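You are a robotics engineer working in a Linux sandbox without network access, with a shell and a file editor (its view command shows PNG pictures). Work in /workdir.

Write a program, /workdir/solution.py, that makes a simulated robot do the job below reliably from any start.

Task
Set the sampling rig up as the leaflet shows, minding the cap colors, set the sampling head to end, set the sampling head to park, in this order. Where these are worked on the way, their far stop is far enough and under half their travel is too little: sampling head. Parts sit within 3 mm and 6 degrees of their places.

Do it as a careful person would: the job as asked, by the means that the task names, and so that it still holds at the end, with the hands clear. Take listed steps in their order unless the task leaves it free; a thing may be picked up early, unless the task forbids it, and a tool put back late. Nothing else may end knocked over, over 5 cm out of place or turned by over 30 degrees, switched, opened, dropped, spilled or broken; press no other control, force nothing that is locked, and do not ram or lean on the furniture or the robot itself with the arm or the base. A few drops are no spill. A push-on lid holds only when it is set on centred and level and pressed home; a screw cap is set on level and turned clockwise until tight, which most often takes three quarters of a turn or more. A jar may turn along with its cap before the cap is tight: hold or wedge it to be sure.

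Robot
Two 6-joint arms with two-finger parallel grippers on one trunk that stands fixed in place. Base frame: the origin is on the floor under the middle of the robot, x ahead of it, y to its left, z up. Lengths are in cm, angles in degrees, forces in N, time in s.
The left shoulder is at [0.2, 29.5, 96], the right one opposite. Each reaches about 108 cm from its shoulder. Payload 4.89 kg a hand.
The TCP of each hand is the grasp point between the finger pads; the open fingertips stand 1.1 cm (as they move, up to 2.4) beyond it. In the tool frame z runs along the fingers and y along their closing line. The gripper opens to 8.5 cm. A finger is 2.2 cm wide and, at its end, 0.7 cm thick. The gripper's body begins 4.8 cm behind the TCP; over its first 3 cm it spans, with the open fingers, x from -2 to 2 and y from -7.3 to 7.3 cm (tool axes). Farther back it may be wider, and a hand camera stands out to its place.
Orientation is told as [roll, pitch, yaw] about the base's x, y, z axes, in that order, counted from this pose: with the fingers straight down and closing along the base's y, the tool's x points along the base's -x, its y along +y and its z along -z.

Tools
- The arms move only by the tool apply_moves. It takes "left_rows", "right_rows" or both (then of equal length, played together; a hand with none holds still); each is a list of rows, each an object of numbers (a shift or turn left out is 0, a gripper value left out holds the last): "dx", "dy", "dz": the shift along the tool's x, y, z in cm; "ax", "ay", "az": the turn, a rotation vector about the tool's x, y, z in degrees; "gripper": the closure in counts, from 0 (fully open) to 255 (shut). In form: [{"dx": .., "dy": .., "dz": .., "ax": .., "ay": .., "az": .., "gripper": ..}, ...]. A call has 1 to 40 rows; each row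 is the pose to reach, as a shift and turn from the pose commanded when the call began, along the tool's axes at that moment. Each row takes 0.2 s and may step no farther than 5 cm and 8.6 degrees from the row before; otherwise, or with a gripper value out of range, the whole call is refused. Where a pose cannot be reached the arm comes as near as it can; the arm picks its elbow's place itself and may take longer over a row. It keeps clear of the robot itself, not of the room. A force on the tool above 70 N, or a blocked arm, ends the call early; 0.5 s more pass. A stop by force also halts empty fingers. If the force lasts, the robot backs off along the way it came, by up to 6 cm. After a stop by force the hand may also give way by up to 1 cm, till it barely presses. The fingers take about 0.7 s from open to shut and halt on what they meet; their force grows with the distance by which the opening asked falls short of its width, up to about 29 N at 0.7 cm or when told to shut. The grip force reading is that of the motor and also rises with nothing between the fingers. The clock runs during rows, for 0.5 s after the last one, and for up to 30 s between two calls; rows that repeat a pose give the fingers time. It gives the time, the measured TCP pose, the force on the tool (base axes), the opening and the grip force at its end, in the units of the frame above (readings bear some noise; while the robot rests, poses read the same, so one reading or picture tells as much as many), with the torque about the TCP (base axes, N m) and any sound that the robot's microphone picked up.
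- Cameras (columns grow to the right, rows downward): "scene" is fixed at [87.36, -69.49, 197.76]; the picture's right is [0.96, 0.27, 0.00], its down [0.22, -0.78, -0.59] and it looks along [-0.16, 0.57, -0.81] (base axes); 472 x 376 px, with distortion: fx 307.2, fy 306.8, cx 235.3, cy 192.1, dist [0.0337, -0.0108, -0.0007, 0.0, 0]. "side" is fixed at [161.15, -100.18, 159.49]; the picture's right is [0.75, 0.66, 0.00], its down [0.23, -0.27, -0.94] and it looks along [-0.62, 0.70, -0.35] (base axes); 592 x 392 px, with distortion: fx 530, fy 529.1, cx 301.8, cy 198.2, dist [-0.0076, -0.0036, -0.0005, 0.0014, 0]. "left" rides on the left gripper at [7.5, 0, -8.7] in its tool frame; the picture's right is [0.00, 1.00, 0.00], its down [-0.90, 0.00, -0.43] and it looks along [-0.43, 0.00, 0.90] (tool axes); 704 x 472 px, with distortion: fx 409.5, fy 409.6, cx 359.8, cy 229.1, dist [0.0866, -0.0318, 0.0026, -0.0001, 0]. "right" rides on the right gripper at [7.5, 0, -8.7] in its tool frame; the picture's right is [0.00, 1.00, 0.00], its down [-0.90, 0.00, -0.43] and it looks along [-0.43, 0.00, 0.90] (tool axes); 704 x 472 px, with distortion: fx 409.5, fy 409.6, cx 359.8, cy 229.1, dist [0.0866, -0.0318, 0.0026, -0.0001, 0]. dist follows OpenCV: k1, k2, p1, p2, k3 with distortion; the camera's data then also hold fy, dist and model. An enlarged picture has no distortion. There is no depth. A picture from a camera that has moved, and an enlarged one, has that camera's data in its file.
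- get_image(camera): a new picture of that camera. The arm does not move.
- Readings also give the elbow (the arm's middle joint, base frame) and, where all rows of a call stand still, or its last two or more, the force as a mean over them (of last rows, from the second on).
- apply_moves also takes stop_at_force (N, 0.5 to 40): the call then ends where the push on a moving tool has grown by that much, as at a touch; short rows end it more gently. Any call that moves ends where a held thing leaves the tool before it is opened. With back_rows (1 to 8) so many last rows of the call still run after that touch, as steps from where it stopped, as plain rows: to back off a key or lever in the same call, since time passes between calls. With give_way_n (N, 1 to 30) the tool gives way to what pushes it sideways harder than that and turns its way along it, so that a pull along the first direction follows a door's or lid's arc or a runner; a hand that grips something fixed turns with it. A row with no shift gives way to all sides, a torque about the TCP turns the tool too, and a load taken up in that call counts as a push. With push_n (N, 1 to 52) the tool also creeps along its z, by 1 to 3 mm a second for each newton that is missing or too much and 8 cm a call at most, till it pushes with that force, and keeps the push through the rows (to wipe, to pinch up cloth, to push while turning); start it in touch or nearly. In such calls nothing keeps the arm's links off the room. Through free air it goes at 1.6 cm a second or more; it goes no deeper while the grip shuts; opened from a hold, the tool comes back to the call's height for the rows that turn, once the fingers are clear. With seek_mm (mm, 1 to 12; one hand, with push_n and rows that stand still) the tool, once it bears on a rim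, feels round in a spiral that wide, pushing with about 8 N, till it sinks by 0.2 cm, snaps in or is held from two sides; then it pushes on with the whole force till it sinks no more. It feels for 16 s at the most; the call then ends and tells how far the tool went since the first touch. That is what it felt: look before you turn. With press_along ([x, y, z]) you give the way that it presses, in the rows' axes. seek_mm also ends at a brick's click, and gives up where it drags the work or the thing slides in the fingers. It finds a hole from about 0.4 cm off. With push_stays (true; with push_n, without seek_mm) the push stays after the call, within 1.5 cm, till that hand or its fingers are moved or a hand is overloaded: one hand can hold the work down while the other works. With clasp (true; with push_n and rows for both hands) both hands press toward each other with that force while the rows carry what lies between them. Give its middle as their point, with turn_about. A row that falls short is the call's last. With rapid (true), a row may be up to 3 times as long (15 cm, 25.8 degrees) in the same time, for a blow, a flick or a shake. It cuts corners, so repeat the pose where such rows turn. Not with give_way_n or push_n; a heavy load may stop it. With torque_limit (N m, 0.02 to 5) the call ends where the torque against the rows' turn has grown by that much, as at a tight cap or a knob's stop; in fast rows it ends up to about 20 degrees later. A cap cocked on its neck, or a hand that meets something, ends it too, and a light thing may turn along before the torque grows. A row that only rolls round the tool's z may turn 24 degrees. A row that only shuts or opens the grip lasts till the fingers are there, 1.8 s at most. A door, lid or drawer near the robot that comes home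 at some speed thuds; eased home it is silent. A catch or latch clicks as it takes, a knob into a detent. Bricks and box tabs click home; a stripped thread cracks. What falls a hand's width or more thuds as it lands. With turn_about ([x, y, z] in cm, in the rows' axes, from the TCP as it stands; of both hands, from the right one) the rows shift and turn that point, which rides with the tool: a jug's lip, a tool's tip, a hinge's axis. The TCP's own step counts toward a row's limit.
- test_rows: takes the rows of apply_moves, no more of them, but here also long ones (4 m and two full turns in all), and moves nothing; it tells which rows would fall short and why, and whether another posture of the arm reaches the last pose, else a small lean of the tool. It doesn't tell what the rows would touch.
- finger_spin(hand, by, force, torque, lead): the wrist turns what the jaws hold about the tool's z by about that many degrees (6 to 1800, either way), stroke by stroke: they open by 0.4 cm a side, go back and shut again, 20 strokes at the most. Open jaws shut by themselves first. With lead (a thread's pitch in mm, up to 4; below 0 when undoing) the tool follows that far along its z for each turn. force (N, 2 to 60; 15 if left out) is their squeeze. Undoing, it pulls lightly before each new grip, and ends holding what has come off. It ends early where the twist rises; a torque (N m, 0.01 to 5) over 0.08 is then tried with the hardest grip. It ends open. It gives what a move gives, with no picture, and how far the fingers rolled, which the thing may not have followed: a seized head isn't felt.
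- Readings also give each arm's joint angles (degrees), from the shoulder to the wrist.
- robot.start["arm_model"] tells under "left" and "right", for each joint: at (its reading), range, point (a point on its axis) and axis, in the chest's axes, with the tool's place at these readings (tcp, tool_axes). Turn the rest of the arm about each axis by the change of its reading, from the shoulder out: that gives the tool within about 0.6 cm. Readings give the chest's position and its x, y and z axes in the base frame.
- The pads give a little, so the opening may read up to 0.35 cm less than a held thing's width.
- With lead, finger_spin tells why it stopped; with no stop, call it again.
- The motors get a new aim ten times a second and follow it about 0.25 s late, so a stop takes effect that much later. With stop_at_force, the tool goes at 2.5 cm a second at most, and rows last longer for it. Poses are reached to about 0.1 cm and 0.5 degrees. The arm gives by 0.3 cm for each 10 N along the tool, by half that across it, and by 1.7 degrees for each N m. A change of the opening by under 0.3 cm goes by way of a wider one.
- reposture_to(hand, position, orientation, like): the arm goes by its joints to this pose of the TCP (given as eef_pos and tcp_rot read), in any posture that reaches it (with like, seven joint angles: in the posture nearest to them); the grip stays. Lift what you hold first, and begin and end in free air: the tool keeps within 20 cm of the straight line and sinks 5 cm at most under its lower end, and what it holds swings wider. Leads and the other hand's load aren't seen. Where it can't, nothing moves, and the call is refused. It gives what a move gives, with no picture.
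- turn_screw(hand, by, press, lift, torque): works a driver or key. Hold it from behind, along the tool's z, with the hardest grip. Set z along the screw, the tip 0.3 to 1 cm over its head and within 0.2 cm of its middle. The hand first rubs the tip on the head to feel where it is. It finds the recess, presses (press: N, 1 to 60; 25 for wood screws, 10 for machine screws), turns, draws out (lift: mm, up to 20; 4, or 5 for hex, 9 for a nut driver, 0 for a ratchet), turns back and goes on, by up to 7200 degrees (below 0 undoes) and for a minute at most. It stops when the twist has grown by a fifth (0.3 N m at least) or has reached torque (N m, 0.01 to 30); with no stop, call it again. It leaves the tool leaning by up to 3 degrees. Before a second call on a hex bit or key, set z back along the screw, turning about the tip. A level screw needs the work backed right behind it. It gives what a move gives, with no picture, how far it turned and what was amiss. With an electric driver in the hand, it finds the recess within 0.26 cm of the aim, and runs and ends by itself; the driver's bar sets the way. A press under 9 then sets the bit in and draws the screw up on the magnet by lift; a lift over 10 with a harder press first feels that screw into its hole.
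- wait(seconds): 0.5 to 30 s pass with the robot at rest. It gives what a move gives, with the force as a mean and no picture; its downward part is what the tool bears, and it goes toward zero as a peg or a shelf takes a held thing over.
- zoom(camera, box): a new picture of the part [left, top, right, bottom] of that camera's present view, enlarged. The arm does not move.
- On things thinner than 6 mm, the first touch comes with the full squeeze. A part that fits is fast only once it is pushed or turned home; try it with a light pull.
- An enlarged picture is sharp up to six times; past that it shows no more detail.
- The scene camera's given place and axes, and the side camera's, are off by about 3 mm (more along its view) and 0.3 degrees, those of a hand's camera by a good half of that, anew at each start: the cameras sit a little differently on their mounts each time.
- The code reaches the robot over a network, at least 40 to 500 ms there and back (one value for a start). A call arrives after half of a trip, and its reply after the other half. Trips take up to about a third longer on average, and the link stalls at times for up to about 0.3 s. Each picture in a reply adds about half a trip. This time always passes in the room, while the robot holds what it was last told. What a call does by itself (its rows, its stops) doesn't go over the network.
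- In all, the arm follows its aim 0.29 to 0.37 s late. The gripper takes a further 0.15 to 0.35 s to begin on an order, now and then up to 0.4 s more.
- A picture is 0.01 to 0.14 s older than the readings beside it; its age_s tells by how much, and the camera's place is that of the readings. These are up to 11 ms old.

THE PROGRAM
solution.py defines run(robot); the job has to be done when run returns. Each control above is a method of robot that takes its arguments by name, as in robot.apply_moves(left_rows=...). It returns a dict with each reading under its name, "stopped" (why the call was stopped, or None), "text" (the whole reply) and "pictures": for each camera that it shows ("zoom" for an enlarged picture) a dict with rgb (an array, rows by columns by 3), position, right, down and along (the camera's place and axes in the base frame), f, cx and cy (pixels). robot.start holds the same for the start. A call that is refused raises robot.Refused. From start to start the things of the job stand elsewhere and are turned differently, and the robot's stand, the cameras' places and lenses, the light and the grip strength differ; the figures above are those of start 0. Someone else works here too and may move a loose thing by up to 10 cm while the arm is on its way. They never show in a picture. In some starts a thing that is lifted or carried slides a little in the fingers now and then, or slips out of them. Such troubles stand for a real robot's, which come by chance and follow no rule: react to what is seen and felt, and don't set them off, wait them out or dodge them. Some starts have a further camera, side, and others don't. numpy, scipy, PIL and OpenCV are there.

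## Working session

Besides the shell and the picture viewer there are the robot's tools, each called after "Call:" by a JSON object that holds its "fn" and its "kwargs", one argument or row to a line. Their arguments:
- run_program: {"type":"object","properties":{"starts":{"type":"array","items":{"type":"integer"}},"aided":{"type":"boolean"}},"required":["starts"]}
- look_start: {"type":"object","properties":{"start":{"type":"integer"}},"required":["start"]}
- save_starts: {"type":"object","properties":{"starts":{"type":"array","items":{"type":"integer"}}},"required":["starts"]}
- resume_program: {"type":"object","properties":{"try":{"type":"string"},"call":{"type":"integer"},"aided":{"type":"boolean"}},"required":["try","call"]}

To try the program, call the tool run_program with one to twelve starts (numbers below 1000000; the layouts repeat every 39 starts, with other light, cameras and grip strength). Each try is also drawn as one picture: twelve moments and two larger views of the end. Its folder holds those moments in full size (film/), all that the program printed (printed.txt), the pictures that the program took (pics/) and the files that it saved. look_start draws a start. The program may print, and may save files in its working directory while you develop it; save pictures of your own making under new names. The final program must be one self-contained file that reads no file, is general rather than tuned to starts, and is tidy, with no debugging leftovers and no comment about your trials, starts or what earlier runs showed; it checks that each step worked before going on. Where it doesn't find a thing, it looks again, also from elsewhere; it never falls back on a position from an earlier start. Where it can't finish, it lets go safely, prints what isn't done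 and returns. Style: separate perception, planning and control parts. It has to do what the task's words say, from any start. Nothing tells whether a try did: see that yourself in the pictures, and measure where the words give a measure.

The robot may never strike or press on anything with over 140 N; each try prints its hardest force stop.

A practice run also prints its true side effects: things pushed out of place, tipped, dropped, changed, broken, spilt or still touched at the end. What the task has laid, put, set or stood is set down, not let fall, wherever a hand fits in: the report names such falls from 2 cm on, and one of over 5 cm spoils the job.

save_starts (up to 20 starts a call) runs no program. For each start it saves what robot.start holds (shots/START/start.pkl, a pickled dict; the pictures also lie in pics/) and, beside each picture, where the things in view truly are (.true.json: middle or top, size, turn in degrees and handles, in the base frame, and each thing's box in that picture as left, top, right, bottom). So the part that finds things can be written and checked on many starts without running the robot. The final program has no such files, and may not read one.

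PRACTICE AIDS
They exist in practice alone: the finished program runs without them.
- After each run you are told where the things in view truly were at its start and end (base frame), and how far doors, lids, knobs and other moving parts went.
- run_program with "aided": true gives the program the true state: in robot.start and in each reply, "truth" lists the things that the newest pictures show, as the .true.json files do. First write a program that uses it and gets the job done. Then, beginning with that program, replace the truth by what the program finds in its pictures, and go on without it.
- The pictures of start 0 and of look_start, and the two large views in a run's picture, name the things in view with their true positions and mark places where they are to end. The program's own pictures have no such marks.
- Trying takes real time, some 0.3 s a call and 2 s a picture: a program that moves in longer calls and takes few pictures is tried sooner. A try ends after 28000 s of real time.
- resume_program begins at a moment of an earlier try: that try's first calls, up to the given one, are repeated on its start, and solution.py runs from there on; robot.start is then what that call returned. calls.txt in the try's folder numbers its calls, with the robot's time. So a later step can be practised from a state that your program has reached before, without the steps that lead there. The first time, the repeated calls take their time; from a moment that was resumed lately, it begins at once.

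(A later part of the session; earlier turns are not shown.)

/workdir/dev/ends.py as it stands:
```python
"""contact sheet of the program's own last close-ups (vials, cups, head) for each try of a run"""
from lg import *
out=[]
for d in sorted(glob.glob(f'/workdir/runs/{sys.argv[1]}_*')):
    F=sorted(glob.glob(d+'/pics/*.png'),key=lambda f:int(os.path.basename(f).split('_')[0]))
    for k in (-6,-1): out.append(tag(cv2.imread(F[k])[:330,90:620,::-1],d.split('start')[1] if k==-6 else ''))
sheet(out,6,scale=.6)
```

View /workdir/v/ends035.png

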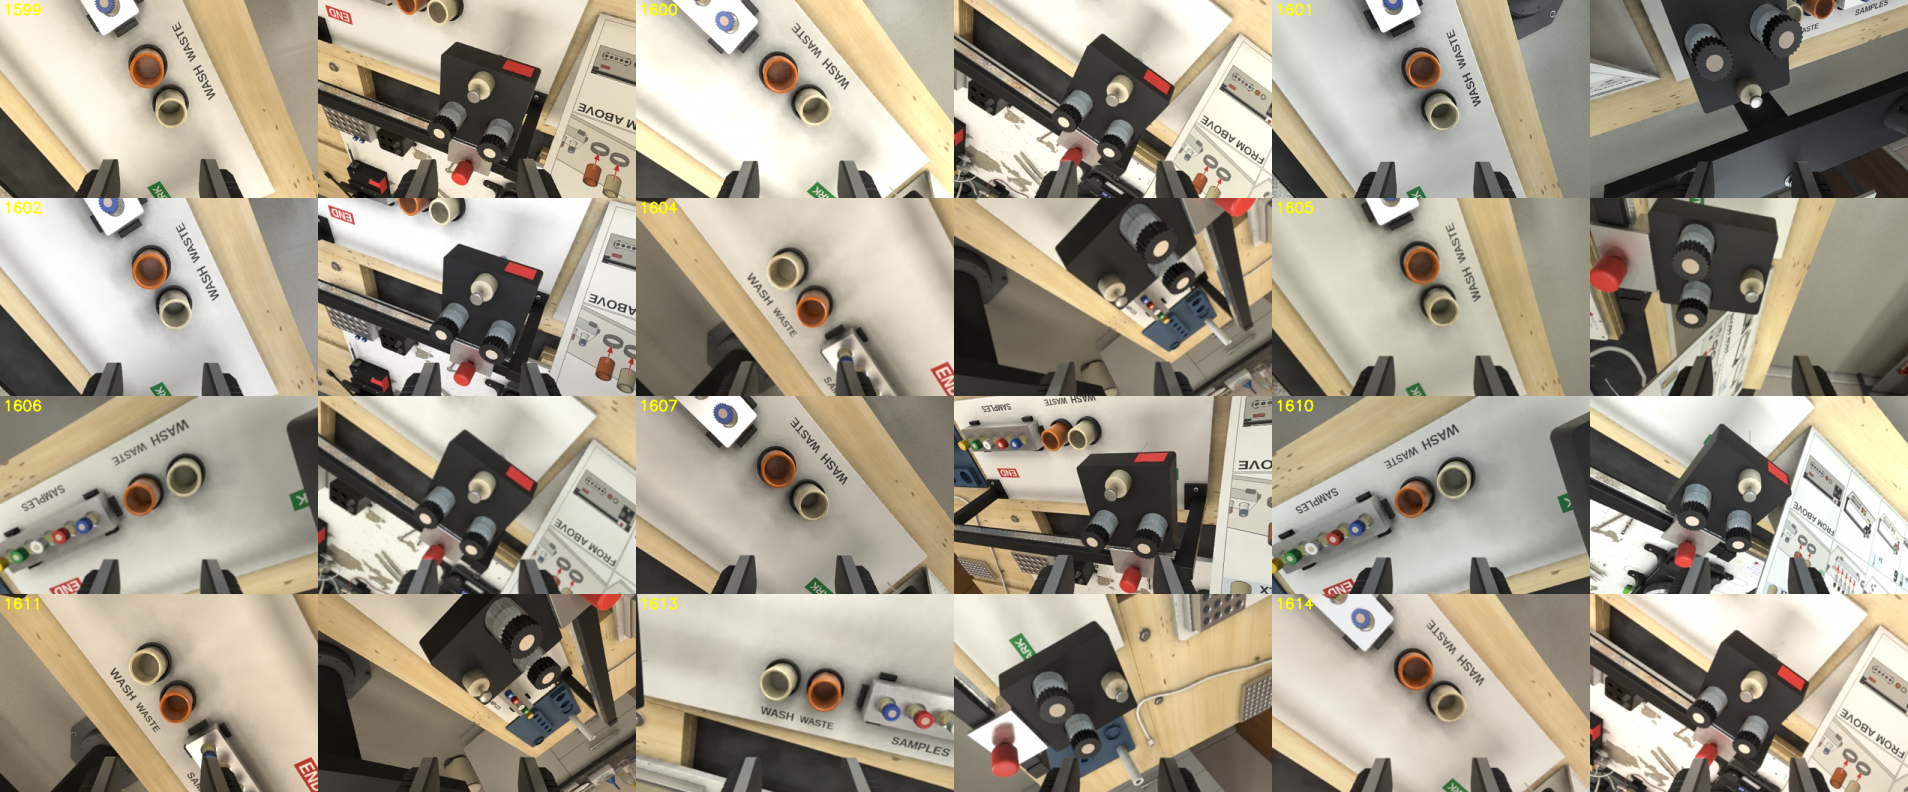

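View /workdir/v/a.png

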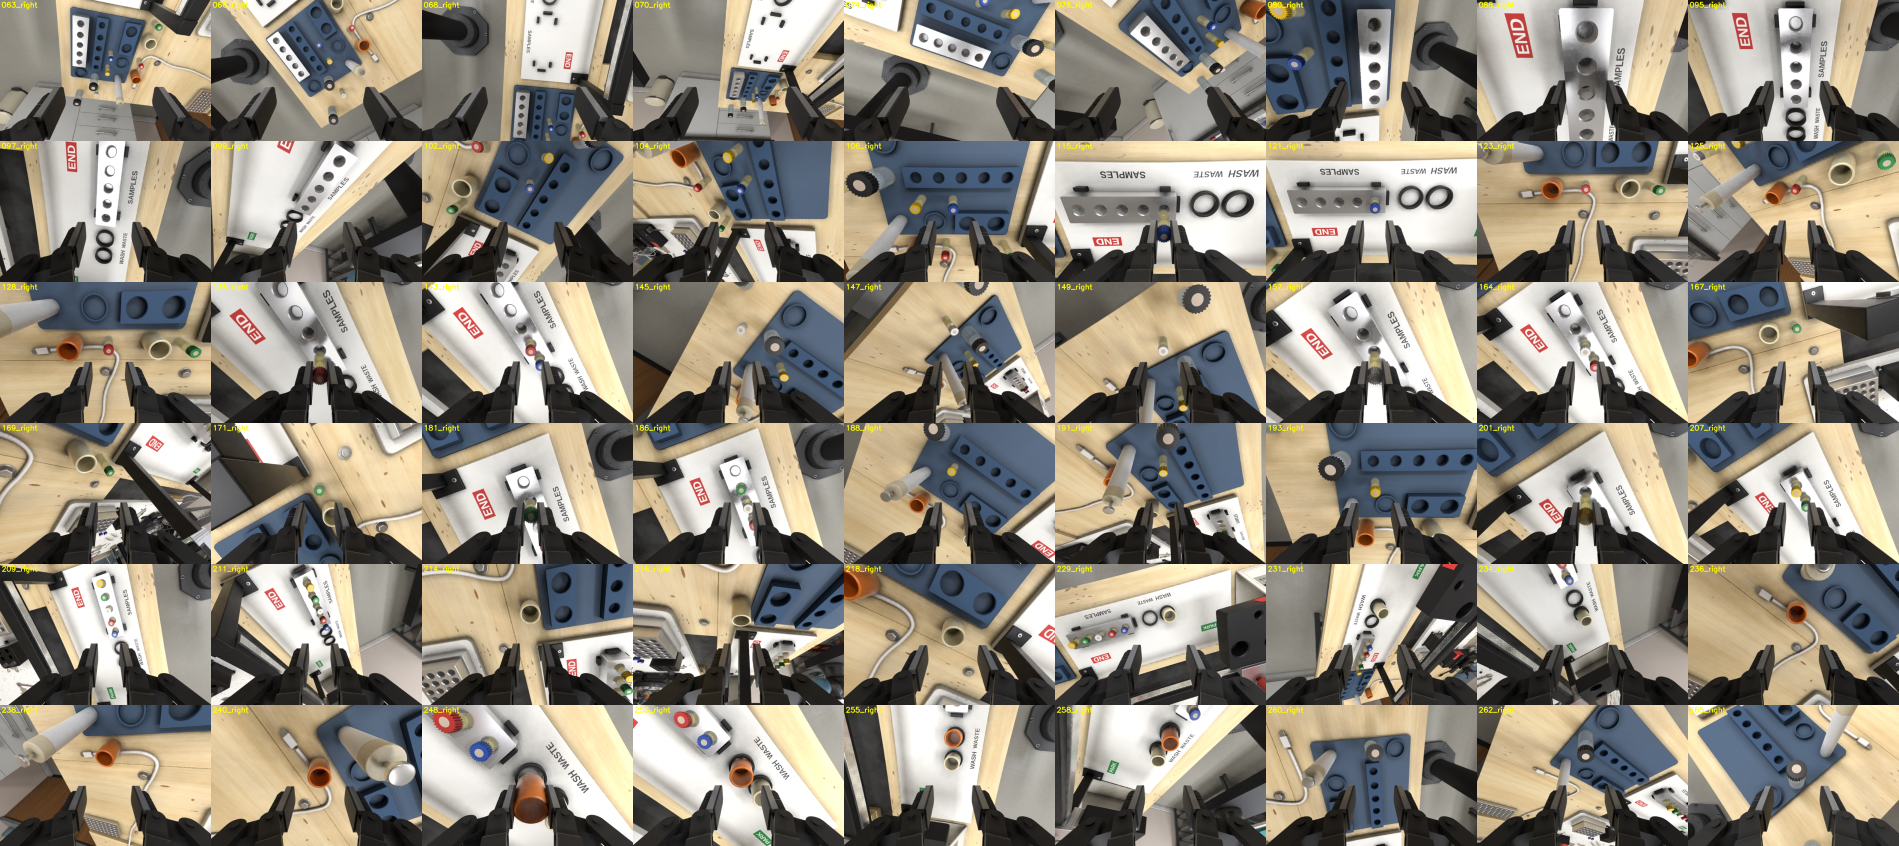

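Call:
{"fn": "run_program", "kwargs": {
  "starts": [1615,1618,1620,1621,1622,1623,1624,1625,1627,1629,1632,1633]
}}

```text
start 1615: the program ran to its end; ended at 1057 s after 377 calls; force stops 0; side effects: none; picture: runs/036_start1615/film.png
truly, at the start (base frame, cm): sampling rig stage middle [64.5, 17.5, 99.4], turned -90.0 degrees; five-well block middle [55.7, -16.7, 92.6], turned -90.0 degrees; green-capped screening vial middle [63.0, -32.8, 93.0], turned 74.0 degrees; white-capped screening vial middle [67.4, -39.6, 93.0], turned 180.0 degrees; yellow-capped screening vial middle [73.3, -36.5, 93.0], turned 139.0 degrees; red-capped screening vial middle [60.2, -36.8, 93.0], turned 29.0 degrees; blue-capped screening vial middle [75.5, -23.9, 93.0], turned -8.0 degrees; black-capped rinse vial middle [69.1, -11.1, 94.4], turned -90.0 degrees; black-capped rinse vial middle [54.1, -35.0, 93.8], turned 19.0 degrees; cream wash cup middle [75.2, -28.7, 92.8], turned 3.0 degrees; orange waste cup middle [75.3, -9.7, 92.8], turned -173.0 degrees; sampling syringe middle [69.1, -28.3, 97.8], turned -90.0 degrees; sampling head middle [65.2, 33.7, 106.9], slid to 0.0 (shut 0.0, open 32.4)
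truly, at the end (base frame, cm): sampling rig stage middle [64.5, 17.5, 99.4], turned -90.0 degrees; five-well block middle [60.5, 5.6, 93.4], turned -90.0 degrees; green-capped screening vial middle [60.4, 2.7, 95.0], turned 136.0 degrees; white-capped screening vial middle [60.4, 5.7, 95.0], turned -114.0 degrees; yellow-capped screening vial middle [60.5, -0.1, 95.0], turned -160.0 degrees; red-capped screening vial middle [60.5, 8.6, 95.0], turned 88.0 degrees; blue-capped screening vial middle [60.4, 11.5, 95.0], turned -8.0 degrees; black-capped rinse vial middle [65.7, 36.5, 108.8], turned -79.0 degrees; black-capped rinse vial middle [65.7, 30.9, 108.8], turned 113.0 degrees; cream wash cup middle [60.5, 22.5, 94.2], turned 112.0 degrees; orange waste cup middle [60.5, 17.8, 94.2], turned -103.0 degrees; sampling syringe middle [60.5, 33.7, 104.7], turned -80.0 degrees; sampling head middle [65.2, 33.7, 106.9], slid to 0.0 (shut 0.0, open 32.4)
truly, parts that move: sampling head slides from 0 (shut) to 324 (open) mm: 0 at the start, 0 to 324 on the way, 0 at the end; stir knob turns from 0 (shut) to 270 (open) degrees: 0 at the start, 0 to 0 on the way, 0 at the end; hotplate power switch turns from -12 (shut) to 12 (open) degrees: 12 at the start, 12 to 12 on the way, 12 at the end
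Trying again: the fingers shut to 0.0 cm instead of 3.2 cm.
Done: the rig is set up, and its head has been at END and is back at PARK.

start 1618: the program ran to its end; ended at 777 s after 334 calls; force stops 0; side effects: none; picture: runs/036_start1618/film.png
truly, at the start (base frame, cm): sampling rig stage middle [50.9, 54.4, 99.4], turned -45.0 degrees; five-well block middle [68.9, 24.0, 92.6], turned -45.0 degrees; green-capped screening vial middle [84.7, 31.0, 93.6], turned 176.0 degrees; white-capped screening vial middle [90.4, 13.7, 93.0], turned -176.0 degrees; yellow-capped screening vial middle [79.9, 16.0, 93.6], turned 137.0 degrees; red-capped screening vial middle [85.3, 13.1, 93.0], turned -28.0 degrees; blue-capped screening vial middle [77.5, 42.4, 93.0], turned 138.0 degrees; black-capped rinse vial middle [54.1, 32.5, 93.8], turned 138.0 degrees; black-capped rinse vial middle [77.1, 28.7, 94.4], turned 101.0 degrees; cream wash cup middle [92.4, 20.2, 92.8], turned -37.0 degrees; orange waste cup middle [89.1, 29.7, 93.1], turned 131.0 degrees; sampling syringe middle [86.5, 25.3, 97.8], turned -45.0 degrees; sampling head middle [39.9, 66.4, 106.9], slid to 0.0 (shut 0.0, open 32.4)
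truly, at the end (base frame, cm): sampling rig stage middle [50.9, 54.4, 99.4], turned -45.0 degrees; five-well block middle [56.4, 43.3, 93.4], turned -45.0 degrees; green-capped screening vial middle [58.5, 41.3, 95.0], turned 161.0 degrees; white-capped screening vial middle [56.4, 43.3, 95.0], turned 158.0 degrees; yellow-capped screening vial middle [60.5, 39.2, 95.0], turned -158.0 degrees; red-capped screening vial middle [54.4, 45.4, 95.0], turned -24.0 degrees; blue-capped screening vial middle [52.3, 47.4, 95.0], turned 151.0 degrees; black-capped rinse vial middle [42.3, 64.8, 108.8], turned -177.0 degrees; black-capped rinse vial middle [38.4, 68.7, 108.8], turned 96.0 degrees; cream wash cup middle [44.5, 55.2, 94.2], turned 37.0 degrees; orange waste cup middle [47.9, 51.8, 94.2], turned 116.0 degrees; sampling syringe middle [36.6, 63.1, 104.7], turned -4.0 degrees; sampling head middle [39.9, 66.4, 106.9], slid to 0.0 (shut 0.0, open 32.4); rig leaflet middle [19.1, 88.0, 104.0], turned -46.0 degrees
truly, parts that move: sampling head slides from 0 (shut) to 324 (open) mm: 0 at the start, 0 to 324 on the way, 0 at the end; hotplate power switch turns from -12 (shut) to 12 (open) degrees: 12 at the start, 12 to 12 on the way, 12 at the end; stir knob turns from 0 (shut) to 270 (open) degrees: 0 at the start, 0 to 0 on the way, 0 at the end
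Done: the rig is set up, and its head has been at END and is back at PARK.

start 1620: the program ran to its end; ended at 904 s after 371 calls; force stops 0; side effects: none; picture: runs/036_start1620/film.png
truly, at the start (base frame, cm): sampling rig stage middle [64.5, 7.5, 99.4], turned -90.0 degrees; five-well block middle [51.9, -27.9, 92.5], turned -94.0 degrees; green-capped screening vial middle [74.4, -36.0, 93.0], turned 134.0 degrees; white-capped screening vial middle [68.3, -43.4, 91.4], turned -26.0 degrees; yellow-capped screening vial middle [59.1, -46.0, 93.0], turned -116.0 degrees; red-capped screening vial middle [51.9, -9.3, 93.0], turned -92.0 degrees; blue-capped screening vial middle [74.7, -28.5, 93.0], turned -163.0 degrees; black-capped rinse vial middle [70.7, -45.8, 93.8], turned 51.0 degrees; black-capped rinse vial middle [60.8, -38.9, 94.4], turned 96.0 degrees; cream wash cup middle [54.2, -47.5, 92.8], turned 152.0 degrees; orange waste cup middle [74.0, -23.3, 93.1], turned 25.0 degrees; sampling syringe middle [69.1, -38.3, 97.8], turned -90.0 degrees; sampling head middle [65.2, 23.7, 106.9], slid to 0.0 (shut 0.0, open 32.4)
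truly, at the end (base frame, cm): sampling rig stage middle [64.5, 7.5, 99.4], turned -90.0 degrees; five-well block middle [60.5, -4.4, 93.4], turned 90.0 degrees; green-capped screening vial middle [60.4, -7.3, 95.0], turned -166.0 degrees; white-capped screening vial middle [60.5, -4.4, 95.0], turned -143.0 degrees; yellow-capped screening vial middle [60.5, -10.2, 95.0], turned -56.0 degrees; red-capped screening vial middle [60.4, -1.5, 95.0], turned -33.0 degrees; blue-capped screening vial middle [60.5, 1.5, 95.0], turned -163.0 degrees; black-capped rinse vial middle [65.7, 20.9, 108.8], turned 50.0 degrees; black-capped rinse vial middle [65.7, 26.5, 108.8], turned 147.0 degrees; cream wash cup middle [60.4, 12.5, 94.2], turned -168.0 degrees; orange waste cup middle [60.5, 7.6, 94.2], turned 73.0 degrees; sampling syringe middle [60.5, 23.7, 104.7], turned 71.0 degrees; sampling head middle [65.2, 23.7, 106.9], slid to -0.0 (shut 0.0, open 32.4)
truly, parts that move: sampling head slides from 0 (shut) to 324 (open) mm: 0 at the start, 0 to 324 on the way, -0 at the end; stir knob turns from 0 (shut) to 270 (open) degrees: 0 at the start, 0 to 0 on the way, 0 at the end; hotplate power switch turns from -12 (shut) to 12 (open) degrees: 12 at the start, 12 to 12 on the way, 12 at the end
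Done: the rig is set up, and its head has been at END and is back at PARK.

start 1621: the program ran to its end; ended at 1120 s after 411 calls; force stops 0; side effects: none; picture: runs/036_start1621/film.png
truly, at the start (base frame, cm): sampling rig stage middle [54.5, 17.5, 99.4], turned -90.0 degrees; five-well block middle [45.7, -16.7, 92.6], turned -90.0 degrees; green-capped screening vial middle [58.9, -19.4, 93.6], turned -176.0 degrees; white-capped screening vial middle [65.3, -8.4, 91.4], turned 90.0 degrees; yellow-capped screening vial middle [55.9, -19.9, 93.6], turned -38.0 degrees; red-capped screening vial middle [41.7, 5.2, 93.0], turned 53.0 degrees; blue-capped screening vial middle [51.3, -39.3, 93.0], turned -167.0 degrees; black-capped rinse vial middle [54.6, -29.6, 94.4], turned -96.0 degrees; black-capped rinse vial middle [46.0, -37.0, 93.8], turned -44.0 degrees; cream wash cup middle [45.9, -28.4, 93.4], turned -90.0 degrees; orange waste cup middle [57.0, -36.2, 92.8], turned -55.0 degrees; sampling syringe middle [59.1, -28.3, 97.8], turned -90.0 degrees; sampling head middle [55.2, 33.7, 106.9], slid to 0.0 (shut 0.0, open 32.4)
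truly, at the end (base frame, cm): sampling rig stage middle [54.5, 17.5, 99.4], turned -90.0 degrees; five-well block middle [50.6, 5.6, 93.4], turned 90.0 degrees; green-capped screening vial middle [50.6, 2.7, 95.0], turned -176.0 degrees; white-capped screening vial middle [50.6, 5.6, 95.0], turned -37.0 degrees; yellow-capped screening vial middle [50.5, -0.2, 95.0], turned 22.0 degrees; red-capped screening vial middle [50.5, 8.5, 95.0], turned 113.0 degrees; blue-capped screening vial middle [50.5, 11.4, 95.0], turned -167.0 degrees; black-capped rinse vial middle [55.7, 36.4, 108.8], turned -107.0 degrees; black-capped rinse vial middle [55.7, 30.9, 108.8], turned 67.0 degrees; cream wash cup middle [50.6, 22.5, 94.2], turned -50.0 degrees; orange waste cup middle [50.6, 17.7, 94.2], turned -55.0 degrees; sampling syringe middle [50.5, 33.7, 104.7], turned -84.0 degrees; sampling head middle [55.2, 33.7, 106.9], slid to 0.0 (shut 0.0, open 32.4)
truly, parts that move: sampling head slides from 0 (shut) to 324 (open) mm: 0 at the start, 0 to 324 on the way, 0 at the end; stir knob turns from 0 (shut) to 270 (open) degrees: 0 at the start, 0 to 0 on the way, 0 at the end; hotplate power switch turns from -12 (shut) to 12 (open) degrees: 12 at the start, 12 to 12 on the way, 12 at the end
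Trying again: the left arm was held up on its way (stopped in row 1 (left hand): the held thing left the tool; the commanded pose is now the measured one).
Trying again: things are not as they were measured.
Done: the rig is set up, and its head has been at END and is back at PARK.

start 1622: the program ran to its end; ended at 896 s after 355 calls; force stops 0; side effects: none; picture: runs/036_start1622/film.png
truly, at the start (base frame, cm): sampling rig stage middle [69.5, 22.5, 99.4], turned -90.0 degrees; five-well block middle [60.7, -11.7, 92.6], turned -90.0 degrees; green-capped screening vial middle [56.0, 11.1, 93.0], turned -112.0 degrees; white-capped screening vial middle [79.3, -5.7, 93.0], turned 179.0 degrees; yellow-capped screening vial middle [55.5, -18.5, 93.0], turned -123.0 degrees; red-capped screening vial middle [71.2, -30.6, 93.0], turned -16.0 degrees; blue-capped screening vial middle [62.4, -30.8, 93.0], turned 137.0 degrees; black-capped rinse vial middle [80.1, -32.0, 93.8], turned -63.0 degrees; black-capped rinse vial middle [80.3, -10.9, 93.8], turned 111.0 degrees; cream wash cup middle [60.9, -23.4, 93.4], turned -90.0 degrees; orange waste cup middle [78.9, -23.9, 93.1], turned 3.0 degrees; sampling syringe middle [74.1, -23.3, 97.8], turned -90.0 degrees; sampling head middle [70.2, 38.7, 106.9], slid to 0.0 (shut 0.0, open 32.4)
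truly, at the end (base frame, cm): sampling rig stage middle [69.5, 22.5, 99.4], turned -90.0 degrees; five-well block middle [65.5, 10.7, 93.4], turned -90.0 degrees; green-capped screening vial middle [65.6, 7.8, 95.0], turned -52.0 degrees; white-capped screening vial middle [65.6, 10.7, 95.0], turned 179.0 degrees; yellow-capped screening vial middle [65.5, 4.9, 95.0], turned -63.0 degrees; red-capped screening vial middle [65.6, 13.6, 95.0], turned 34.0 degrees; blue-capped screening vial middle [65.6, 16.5, 95.0], turned 157.0 degrees; black-capped rinse vial middle [70.7, 35.9, 108.8], turned -22.0 degrees; black-capped rinse vial middle [70.7, 41.5, 108.8], turned 151.0 degrees; cream wash cup middle [65.5, 27.5, 94.2], turned -89.0 degrees; orange waste cup middle [65.5, 22.7, 94.2], turned 102.0 degrees; sampling syringe middle [65.5, 38.7, 104.7], turned -80.0 degrees; sampling head middle [70.2, 38.7, 106.9], slid to 0.0 (shut 0.0, open 32.4)
truly, parts that move: sampling head slides from 0 (shut) to 324 (open) mm: 0 at the start, 0 to 324 on the way, 0 at the end; stir knob turns from 0 (shut) to 270 (open) degrees: 0 at the start, 0 to 0 on the way, 0 at the end; hotplate power switch turns from -12 (shut) to 12 (open) degrees: 12 at the start, 12 to 12 on the way, 12 at the end
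Done: the rig is set up, and its head has been at END and is back at PARK.

start 1623: the program ran to its end; ended at 886 s after 349 calls; force stops 0; side effects: none; picture: runs/036_start1623/film.png
truly, at the start (base frame, cm): sampling rig stage middle [74.5, 2.5, 99.4], turned -90.0 degrees; five-well block middle [65.7, -31.7, 92.6], turned -90.0 degrees; green-capped screening vial middle [84.3, -24.7, 93.0], turned -69.0 degrees; white-capped screening vial middle [71.2, -53.1, 93.0], turned -122.0 degrees; yellow-capped screening vial middle [85.0, -31.3, 93.0], turned -84.0 degrees; red-capped screening vial middle [60.2, -34.7, 93.0], turned -167.0 degrees; blue-capped screening vial middle [60.8, -22.1, 93.0], turned 138.0 degrees; black-capped rinse vial middle [74.1, -34.6, 94.4], turned -10.0 degrees; black-capped rinse vial middle [73.2, -49.7, 92.1], turned -174.0 degrees; cream wash cup middle [83.7, -49.1, 93.1], turned -162.0 degrees; orange waste cup middle [85.0, -39.7, 92.8], turned -19.0 degrees; sampling syringe middle [79.1, -43.3, 97.8], turned -90.0 degrees; sampling head middle [75.2, 18.7, 106.9], slid to 0.0 (shut 0.0, open 32.4)
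truly, at the end (base frame, cm): sampling rig stage middle [74.5, 2.5, 99.4], turned -90.0 degrees; five-well block middle [70.5, -9.4, 93.4], turned -90.0 degrees; green-capped screening vial middle [70.6, -12.3, 95.0], turned 142.0 degrees; white-capped screening vial middle [70.6, -9.3, 95.0], turned -72.0 degrees; yellow-capped screening vial middle [70.6, -15.2, 95.0], turned -19.0 degrees; red-capped screening vial middle [70.6, -6.4, 95.0], turned -107.0 degrees; blue-capped screening vial middle [70.5, -3.6, 95.0], turned 143.0 degrees; black-capped rinse vial middle [75.8, 15.9, 108.8], turned 170.0 degrees; black-capped rinse vial middle [75.8, 21.5, 108.8], turned -45.0 degrees; cream wash cup middle [70.5, 7.5, 94.2], turned 154.0 degrees; orange waste cup middle [70.5, 2.6, 94.2], turned -39.0 degrees; sampling syringe middle [70.5, 18.7, 104.7], turned 0.0 degrees; sampling head middle [75.2, 18.7, 106.9], slid to -0.0 (shut 0.0, open 32.4)
truly, parts that move: sampling head slides from 0 (shut) to 324 (open) mm: 0 at the start, 0 to 324 on the way, -0 at the end; stir knob turns from 0 (shut) to 270 (open) degrees: 0 at the start, 0 to 0 on the way, 0 at the end
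Done: the rig is set up, and its head has been at END and is back at PARK.

start 1624: the program ran to its end; ended at 980 s after 366 calls; force stops 0; side effects: none; picture: runs/036_start1624/film.png
truly, at the start (base frame, cm): sampling rig stage middle [69.5, 2.5, 99.4], turned -90.0 degrees; five-well block middle [79.7, -44.9, 92.5], turned 90.0 degrees; green-capped screening vial middle [58.2, -50.2, 93.0], turned -104.0 degrees; white-capped screening vial middle [80.2, -33.4, 91.4], turned 90.0 degrees; yellow-capped screening vial middle [74.0, -34.4, 93.6], turned 170.0 degrees; red-capped screening vial middle [70.9, -41.7, 93.6], turned -90.0 degrees; blue-capped screening vial middle [64.7, -45.4, 93.6], turned 71.0 degrees; black-capped rinse vial middle [74.1, -26.1, 94.4], turned -90.0 degrees; black-capped rinse vial middle [72.3, -48.9, 93.8], turned -38.0 degrees; cream wash cup middle [66.7, -51.4, 92.8], turned 67.0 degrees; orange waste cup middle [60.0, -34.6, 93.4], turned 133.0 degrees; sampling syringe middle [74.1, -43.3, 97.8], turned -90.0 degrees; sampling head middle [70.2, 18.7, 106.9], slid to 0.0 (shut 0.0, open 32.4)
truly, at the end (base frame, cm): sampling rig stage middle [69.5, 2.5, 99.4], turned -90.0 degrees; five-well block middle [65.5, -9.4, 93.4], turned 90.0 degrees; green-capped screening vial middle [65.5, -12.2, 95.0], turned -43.0 degrees; white-capped screening vial middle [65.5, -9.4, 95.0], turned 77.0 degrees; yellow-capped screening vial middle [65.5, -15.1, 95.0], turned -130.0 degrees; red-capped screening vial middle [65.6, -6.4, 95.0], turned -149.0 degrees; blue-capped screening vial middle [65.5, -3.5, 95.0], turned 71.0 degrees; black-capped rinse vial middle [70.7, 21.5, 108.8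], turned -130.0 degrees; black-capped rinse vial middle [70.7, 15.9, 108.8], turned -58.0 degrees; cream wash cup middle [65.5, 7.5, 94.2], turned 107.0 degrees; orange waste cup middle [65.5, 2.6, 94.2], turned -177.0 degrees; sampling syringe middle [65.5, 18.7, 104.7], turned 59.0 degrees; sampling head middle [70.2, 18.7, 106.9], slid to 0.0 (shut 0.0, open 32.4)
truly, parts that move: sampling head slides from 0 (shut) to 324 (open) mm: 0 at the start, 0 to 324 on the way, 0 at the end; stir knob turns from 0 (shut) to 270 (open) degrees: 0 at the start, 0 to 0 on the way, 0 at the end; hotplate power switch turns from -12 (shut) to 12 (open) degrees: 12 at the start, 12 to 12 on the way, 12 at the end
Done: the rig is set up, and its head has been at END and is back at PARK.

start 1625: the program ran to its end; ended at 949 s after 373 calls; force stops 0; side effects: none; picture: runs/036_start1625/film.png
truly, at the start (base frame, cm): sampling rig stage middle [69.5, 17.5, 99.4], turned -90.0 degrees; five-well block middle [60.7, -16.7, 92.6], turned -90.0 degrees; green-capped screening vial middle [80.4, -16.8, 93.0], turned 157.0 degrees; white-capped screening vial middle [71.4, -38.2, 93.0], turned 108.0 degrees; yellow-capped screening vial middle [65.6, -6.1, 92.6], turned -13.0 degrees; red-capped screening vial middle [74.5, -6.3, 92.9], turned 137.0 degrees; blue-capped screening vial middle [80.0, -26.0, 91.4], turned -90.0 degrees; black-capped rinse vial middle [77.7, -37.2, 93.8], turned -21.0 degrees; black-capped rinse vial middle [77.0, -33.1, 92.1], turned 111.0 degrees; cream wash cup middle [67.2, -28.8, 93.4], turned -157.0 degrees; orange waste cup middle [74.1, -22.0, 93.4], turned -90.0 degrees; sampling syringe middle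 [74.1, -28.3, 97.8], turned -90.0 degrees; sampling head middle [70.2, 33.7, 106.9], slid to -0.0 (shut 0.0, open 32.4)
truly, at the end (base frame, cm): sampling rig stage middle [69.5, 17.5, 99.4], turned -90.0 degrees; five-well block middle [65.5, 5.7, 93.4], turned 90.0 degrees; green-capped screening vial middle [65.5, 2.9, 95.0], turned -143.0 degrees; white-capped screening vial middle [65.5, 5.8, 95.0], turned 155.0 degrees; yellow-capped screening vial middle [65.5, 0.0, 95.0], turned -179.0 degrees; red-capped screening vial middle [65.5, 8.6, 95.0], turned 98.0 degrees; blue-capped screening vial middle [65.5, 11.5, 95.0], turned 19.0 degrees; black-capped rinse vial middle [70.7, 30.9, 108.8], turned -62.0 degrees; black-capped rinse vial middle [70.7, 36.5, 108.8], turned -74.0 degrees; cream wash cup middle [65.5, 22.5, 94.2], turned 149.0 degrees; orange waste cup middle [65.5, 17.7, 94.2], turned 130.0 degrees; sampling syringe middle [65.5, 33.7, 104.7], turned -12.0 degrees; sampling head middle [70.2, 33.7, 106.9], slid to 0.0 (shut 0.0, open 32.4)
truly, parts that move: sampling head slides from 0 (shut) to 324 (open) mm: -0 at the start, -0 to 324 on the way, 0 at the end; stir knob turns from 0 (shut) to 270 (open) degrees: 0 at the start, 0 to 0 on the way, 0 at the end; hotplate power switch turns from -12 (shut) to 12 (open) degrees: 12 at the start, 12 to 12 on the way, 12 at the end
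Done: the rig is set up, and its head has been at END and is back at PARK.

start 1627: the program ran to its end; ended at 903 s after 348 calls; force stops 0; side effects: none; picture: runs/036_start1627/film.png
truly, at the start (base frame, cm): sampling rig stage middle [69.5, 7.5, 99.4], turned -90.0 degrees; five-well block middle [60.7, -26.7, 92.6], turned -90.0 degrees; green-capped screening vial middle [73.0, -16.1, 92.6], turned -4.0 degrees; white-capped screening vial middle [56.8, -43.9, 93.0], turned -86.0 degrees; yellow-capped screening vial middle [55.3, -30.2, 93.0], turned 95.0 degrees; red-capped screening vial middle [78.3, -31.0, 93.0], turned 24.0 degrees; blue-capped screening vial middle [56.5, -17.1, 93.0], turned -21.0 degrees; black-capped rinse vial middle [63.9, -44.8, 93.8], turned 107.0 degrees; black-capped rinse vial middle [78.1, -48.6, 93.8], turned 113.0 degrees; cream wash cup middle [71.5, -46.3, 92.8], turned -100.0 degrees; orange waste cup middle [80.4, -26.2, 92.8], turned 106.0 degrees; sampling syringe middle [74.1, -38.3, 97.8], turned -90.0 degrees; sampling head middle [70.2, 23.7, 106.9], slid to 0.0 (shut 0.0, open 32.4)
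truly, at the end (base frame, cm): sampling rig stage middle [69.5, 7.5, 99.4], turned -90.0 degrees; five-well block middle [65.4, -4.3, 93.4], turned -90.0 degrees; green-capped screening vial middle [65.4, -7.1, 95.0], turned -144.0 degrees; white-capped screening vial middle [65.4, -4.3, 95.0], turned -26.0 degrees; yellow-capped screening vial middle [65.4, -10.1, 95.0], turned 155.0 degrees; red-capped screening vial middle [65.4, -1.4, 95.0], turned 84.0 degrees; blue-capped screening vial middle [65.5, 1.5, 95.0], turned -21.0 degrees; black-capped rinse vial middle [70.7, 26.5, 108.8], turned 97.0 degrees; black-capped rinse vial middle [70.7, 20.8, 108.8], turned -147.0 degrees; cream wash cup middle [65.5, 12.5, 94.2], turned -69.0 degrees; orange waste cup middle [65.4, 7.7, 94.2], turned 155.0 degrees; sampling syringe middle [65.5, 23.7, 104.7], turned 0.0 degrees; sampling head middle [70.2, 23.7, 106.9], slid to 0.0 (shut 0.0, open 32.4)
truly, parts that move: sampling head slides from 0 (shut) to 324 (open) mm: 0 at the start, 0 to 324 on the way, 0 at the end; stir knob turns from 0 (shut) to 270 (open) degrees: 0 at the start, 0 to 0 on the way, 0 at the end; hotplate power switch turns from -12 (shut) to 12 (open) degrees: 12 at the start, 12 to 12 on the way, 12 at the end
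Done: the rig is set up, and its head has been at END and is back at PARK.

start 1629: the program ran to its end; ended at 1011 s after 364 calls; force stops 0; side effects: none; picture: runs/036_start1629/film.png
truly, at the start (base frame, cm): sampling rig stage middle [64.5, 2.5, 99.4], turned -90.0 degrees; five-well block middle [75.3, -31.1, 92.3], turned -96.0 degrees; green-capped screening vial middle [51.7, -18.2, 93.0], turned 102.0 degrees; white-capped screening vial middle [51.6, -42.7, 93.0], turned -16.0 degrees; yellow-capped screening vial middle [53.1, -29.9, 93.6], turned -171.0 degrees; red-capped screening vial middle [51.7, -11.1, 93.0], turned 12.0 degrees; blue-capped screening vial middle [62.7, -51.5, 93.0], turned -178.0 degrees; black-capped rinse vial middle [51.8, -50.1, 93.8], turned 47.0 degrees; black-capped rinse vial middle [66.8, -51.1, 93.8], turned 79.0 degrees; cream wash cup middle [57.2, -34.3, 93.4], turned 94.0 degrees; orange waste cup middle [65.1, -31.5, 93.4], turned -23.0 degrees; sampling syringe middle [69.1, -43.3, 97.8], turned -90.0 degrees; sampling head middle [65.2, 18.7, 106.9], slid to 0.0 (shut 0.0, open 32.4)
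truly, at the end (base frame, cm): sampling rig stage middle [64.5, 2.5, 99.4], turned -90.0 degrees; five-well block middle [60.5, -9.3, 93.4], turned 90.0 degrees; green-capped screening vial middle [60.6, -12.1, 95.0], turned 162.0 degrees; white-capped screening vial middle [60.5, -9.3, 95.0], turned 44.0 degrees; yellow-capped screening vial middle [60.5, -15.1, 95.0], turned -111.0 degrees; red-capped screening vial middle [60.5, -6.3, 95.0], turned 72.0 degrees; blue-capped screening vial middle [60.5, -3.5, 95.0], turned -177.0 degrees; black-capped rinse vial middle [65.7, 21.5, 108.8], turned 46.0 degrees; black-capped rinse vial middle [65.7, 15.9, 108.8], turned -163.0 degrees; cream wash cup middle [60.5, 7.5, 94.2], turned 135.0 degrees; orange waste cup middle [60.5, 2.7, 94.2], turned 28.0 degrees; sampling syringe middle [60.5, 18.7, 104.7], turned 0.0 degrees; sampling head middle [65.2, 18.7, 106.9], slid to -0.0 (shut 0.0, open 32.4)
truly, parts that move: sampling head slides from 0 (shut) to 324 (open) mm: 0 at the start, 0 to 324 on the way, -0 at the end; stir knob turns from 0 (shut) to 270 (open) degrees: 0 at the start, 0 to 0 on the way, 0 at the end; hotplate power switch turns from -12 (shut) to 12 (open) degrees: 12 at the start, 12 to 12 on the way, 12 at the end
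Done: the rig is set up, and its head has been at END and is back at PARK.

start 1632: the program ran to its end; ended at 1017 s after 407 calls; force stops 0; side effects: none; picture: runs/036_start1632/film.png
truly, at the start (base frame, cm): sampling rig stage middle [69.5, 22.5, 99.4], turned -90.0 degrees; five-well block middle [60.7, -11.7, 92.6], turned -90.0 degrees; green-capped screening vial middle [69.6, -7.0, 93.6], turned -180.0 degrees; white-capped screening vial middle [61.7, -32.9, 93.0], turned -128.0 degrees; yellow-capped screening vial middle [57.9, -30.6, 93.0], turned 47.0 degrees; red-capped screening vial middle [55.0, -22.6, 93.0], turned 29.0 degrees; blue-capped screening vial middle [80.3, -10.4, 93.0], turned -8.0 degrees; black-capped rinse vial middle [80.3, -20.5, 93.8], turned -81.0 degrees; black-capped rinse vial middle [81.9, -3.4, 92.1], turned 90.0 degrees; cream wash cup middle [60.9, -23.4, 93.4], turned -90.0 degrees; orange waste cup middle [68.6, -31.1, 92.8], turned -69.0 degrees; sampling syringe middle [74.1, -23.3, 97.8], turned -90.0 degrees; sampling head middle [70.2, 38.7, 106.9], slid to 0.0 (shut 0.0, open 32.4)
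truly, at the end (base frame, cm): sampling rig stage middle [69.5, 22.5, 99.4], turned -90.0 degrees; five-well block middle [65.5, 10.7, 93.4], turned -90.0 degrees; green-capped screening vial middle [65.5, 7.7, 95.0], turned -120.0 degrees; white-capped screening vial middle [65.5, 10.7, 95.0], turned -68.0 degrees; yellow-capped screening vial middle [65.5, 4.9, 95.0], turned 107.0 degrees; red-capped screening vial middle [65.5, 13.5, 95.0], turned 89.0 degrees; blue-capped screening vial middle [65.6, 16.4, 95.0], turned -138.0 degrees; black-capped rinse vial middle [70.7, 35.9, 108.8], turned -132.0 degrees; black-capped rinse vial middle [70.7, 41.5, 108.8], turned -52.0 degrees; cream wash cup middle [65.5, 27.5, 94.2], turned -89.0 degrees; orange waste cup middle [65.5, 22.7, 94.2], turned 161.0 degrees; sampling syringe middle [65.5, 38.7, 104.7], turned -70.0 degrees; sampling head middle [70.2, 38.7, 106.9], slid to -0.0 (shut 0.0, open 32.4)
truly, parts that move: sampling head slides from 0 (shut) to 324 (open) mm: 0 at the start, 0 to 323.7 on the way, -0 at the end; stir knob turns from 0 (shut) to 270 (open) degrees: 0 at the start, 0 to 0 on the way, 0 at the end; hotplate power switch turns from -12 (shut) to 12 (open) degrees: 12 at the start, 12 to 12 on the way, 12 at the end
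Trying again: things are not as they were measured.
Done: the rig is set up, and its head has been at END and is back at PARK.

start 1633: the program ran to its end; ended at 954 s after 364 calls; force stops 0; side effects: none; picture: runs/036_start1633/film.png
truly, at the start (base frame, cm): sampling rig stage middle [64.5, 12.5, 99.4], turned -90.0 degrees; five-well block middle [55.7, -21.7, 92.6], turned -90.0 degrees; green-capped screening vial middle [51.3, -10.7, 93.0], turned 144.0 degrees; white-capped screening vial middle [56.4, -33.4, 93.6], turned -160.0 degrees; yellow-capped screening vial middle [74.7, -13.5, 93.0], turned 2.0 degrees; red-capped screening vial middle [63.4, -40.2, 93.0], turned 110.0 degrees; blue-capped screening vial middle [67.6, -40.9, 93.0], turned 80.0 degrees; black-capped rinse vial middle [75.8, -25.9, 92.1], turned -89.0 degrees; black-capped rinse vial middle [74.6, -30.9, 93.8], turned 173.0 degrees; cream wash cup middle [63.4, -35.1, 93.4], turned 55.0 degrees; orange waste cup middle [70.9, -37.6, 92.3], turned -86.0 degrees; sampling syringe middle [69.1, -33.3, 97.8], turned -90.0 degrees; sampling head middle [65.2, 28.7, 106.9], slid to 0.0 (shut 0.0, open 32.4)
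truly, at the end (base frame, cm): sampling rig stage middle [64.5, 12.5, 99.4], turned -90.0 degrees; five-well block middle [60.5, 0.7, 93.4], turned -90.0 degrees; green-capped screening vial middle [60.6, -2.1, 95.0], turned -156.0 degrees; white-capped screening vial middle [60.5, 0.7, 95.0], turned -100.0 degrees; yellow-capped screening vial middle [60.5, -5.0, 95.0], turned -169.0 degrees; red-capped screening vial middle [60.5, 3.7, 95.0], turned 169.0 degrees; blue-capped screening vial middle [60.5, 6.6, 95.0], turned 50.0 degrees; black-capped rinse vial middle [65.7, 31.5, 108.8], turned -106.0 degrees; black-capped rinse vial middle [65.7, 25.9, 108.8], turned 113.0 degrees; cream wash cup middle [60.6, 17.5, 94.2], turned 45.0 degrees; orange waste cup middle [60.5, 12.7, 94.2], turned 107.0 degrees; sampling syringe middle [60.5, 28.7, 104.7], turned 21.0 degrees; sampling head middle [65.2, 28.7, 106.9], slid to 0.0 (shut 0.0, open 32.4)
truly, parts that move: sampling head slides from 0 (shut) to 324 (open) mm: 0 at the start, 0 to 324 on the way, 0 at the end; stir knob turns from 0 (shut) to 270 (open) degrees: 0 at the start, 0 to 0 on the way, 0 at the end; hotplate power switch turns from -12 (shut) to 12 (open) degrees: 12 at the start, 12 to 12 on the way, 12 at the end
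Trying again: things are not as they were measured.
Done: the rig is set up, and its head has been at END and is back at PARK.
```

```bash
cd /workdir; python3 dev/ends.py 036 | tail -n 3; cp v/a.png v/ends036.png; cmp solution.py data/solution_n9b.py && cmp solution.py runs/036_start1633/solution.py && cmp solution.py runs/034_start1595/solution.py && echo same; grep -c "" solution.py; grep -nE "^(import|from) " solution.py; grep -nE "truth|[^_]open\(|pickle|imwrite|imread|build: drop|TODO" solution.py | cut -c1-80 | head; grep -h "Trying\|Sliding\|Setting\|While" runs/03[456]_*/printed.txt | cut -c1-70 | sort | uniq -c; grep -l "^Done" runs/03[456]_*/printed.txt | wc -l
```

```text
same
3692
12:import base64
13:import itertools
14:import lzma
15:from collections import Counter
16:from dataclasses import dataclass, field
17:from functools import cache, cached_property, reduce
19:import cv2
20:import numpy as np
21:from scipy import ndimage
22:from scipy.spatial.transform import Rotation, Slerp
      1 Trying again: the fingers shut to 0.0 cm instead of 1.5 cm.
      1 Trying again: the fingers shut to 0.0 cm instead of 3.2 cm.
      1 Trying again: the left arm was held up on its way (stopped in row 1 (l
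      1 Trying again: the right arm was held up on its way (stopped in row 36 
      4 Trying again: things are not as they were measured.
36
```

View /workdir/v/ends036.png

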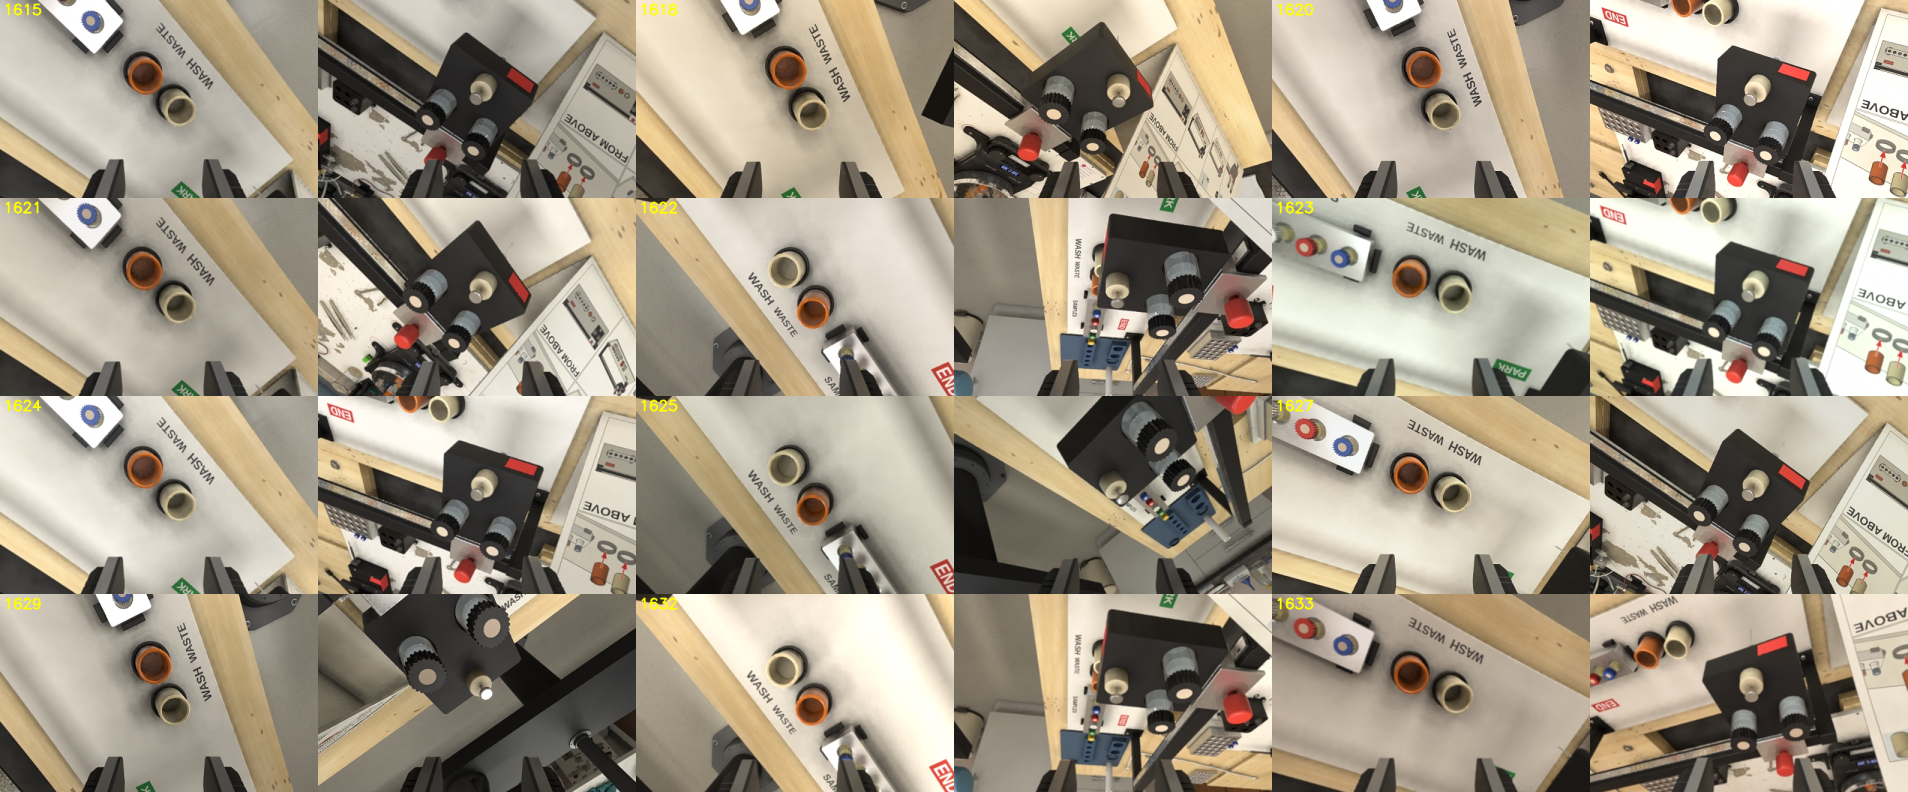

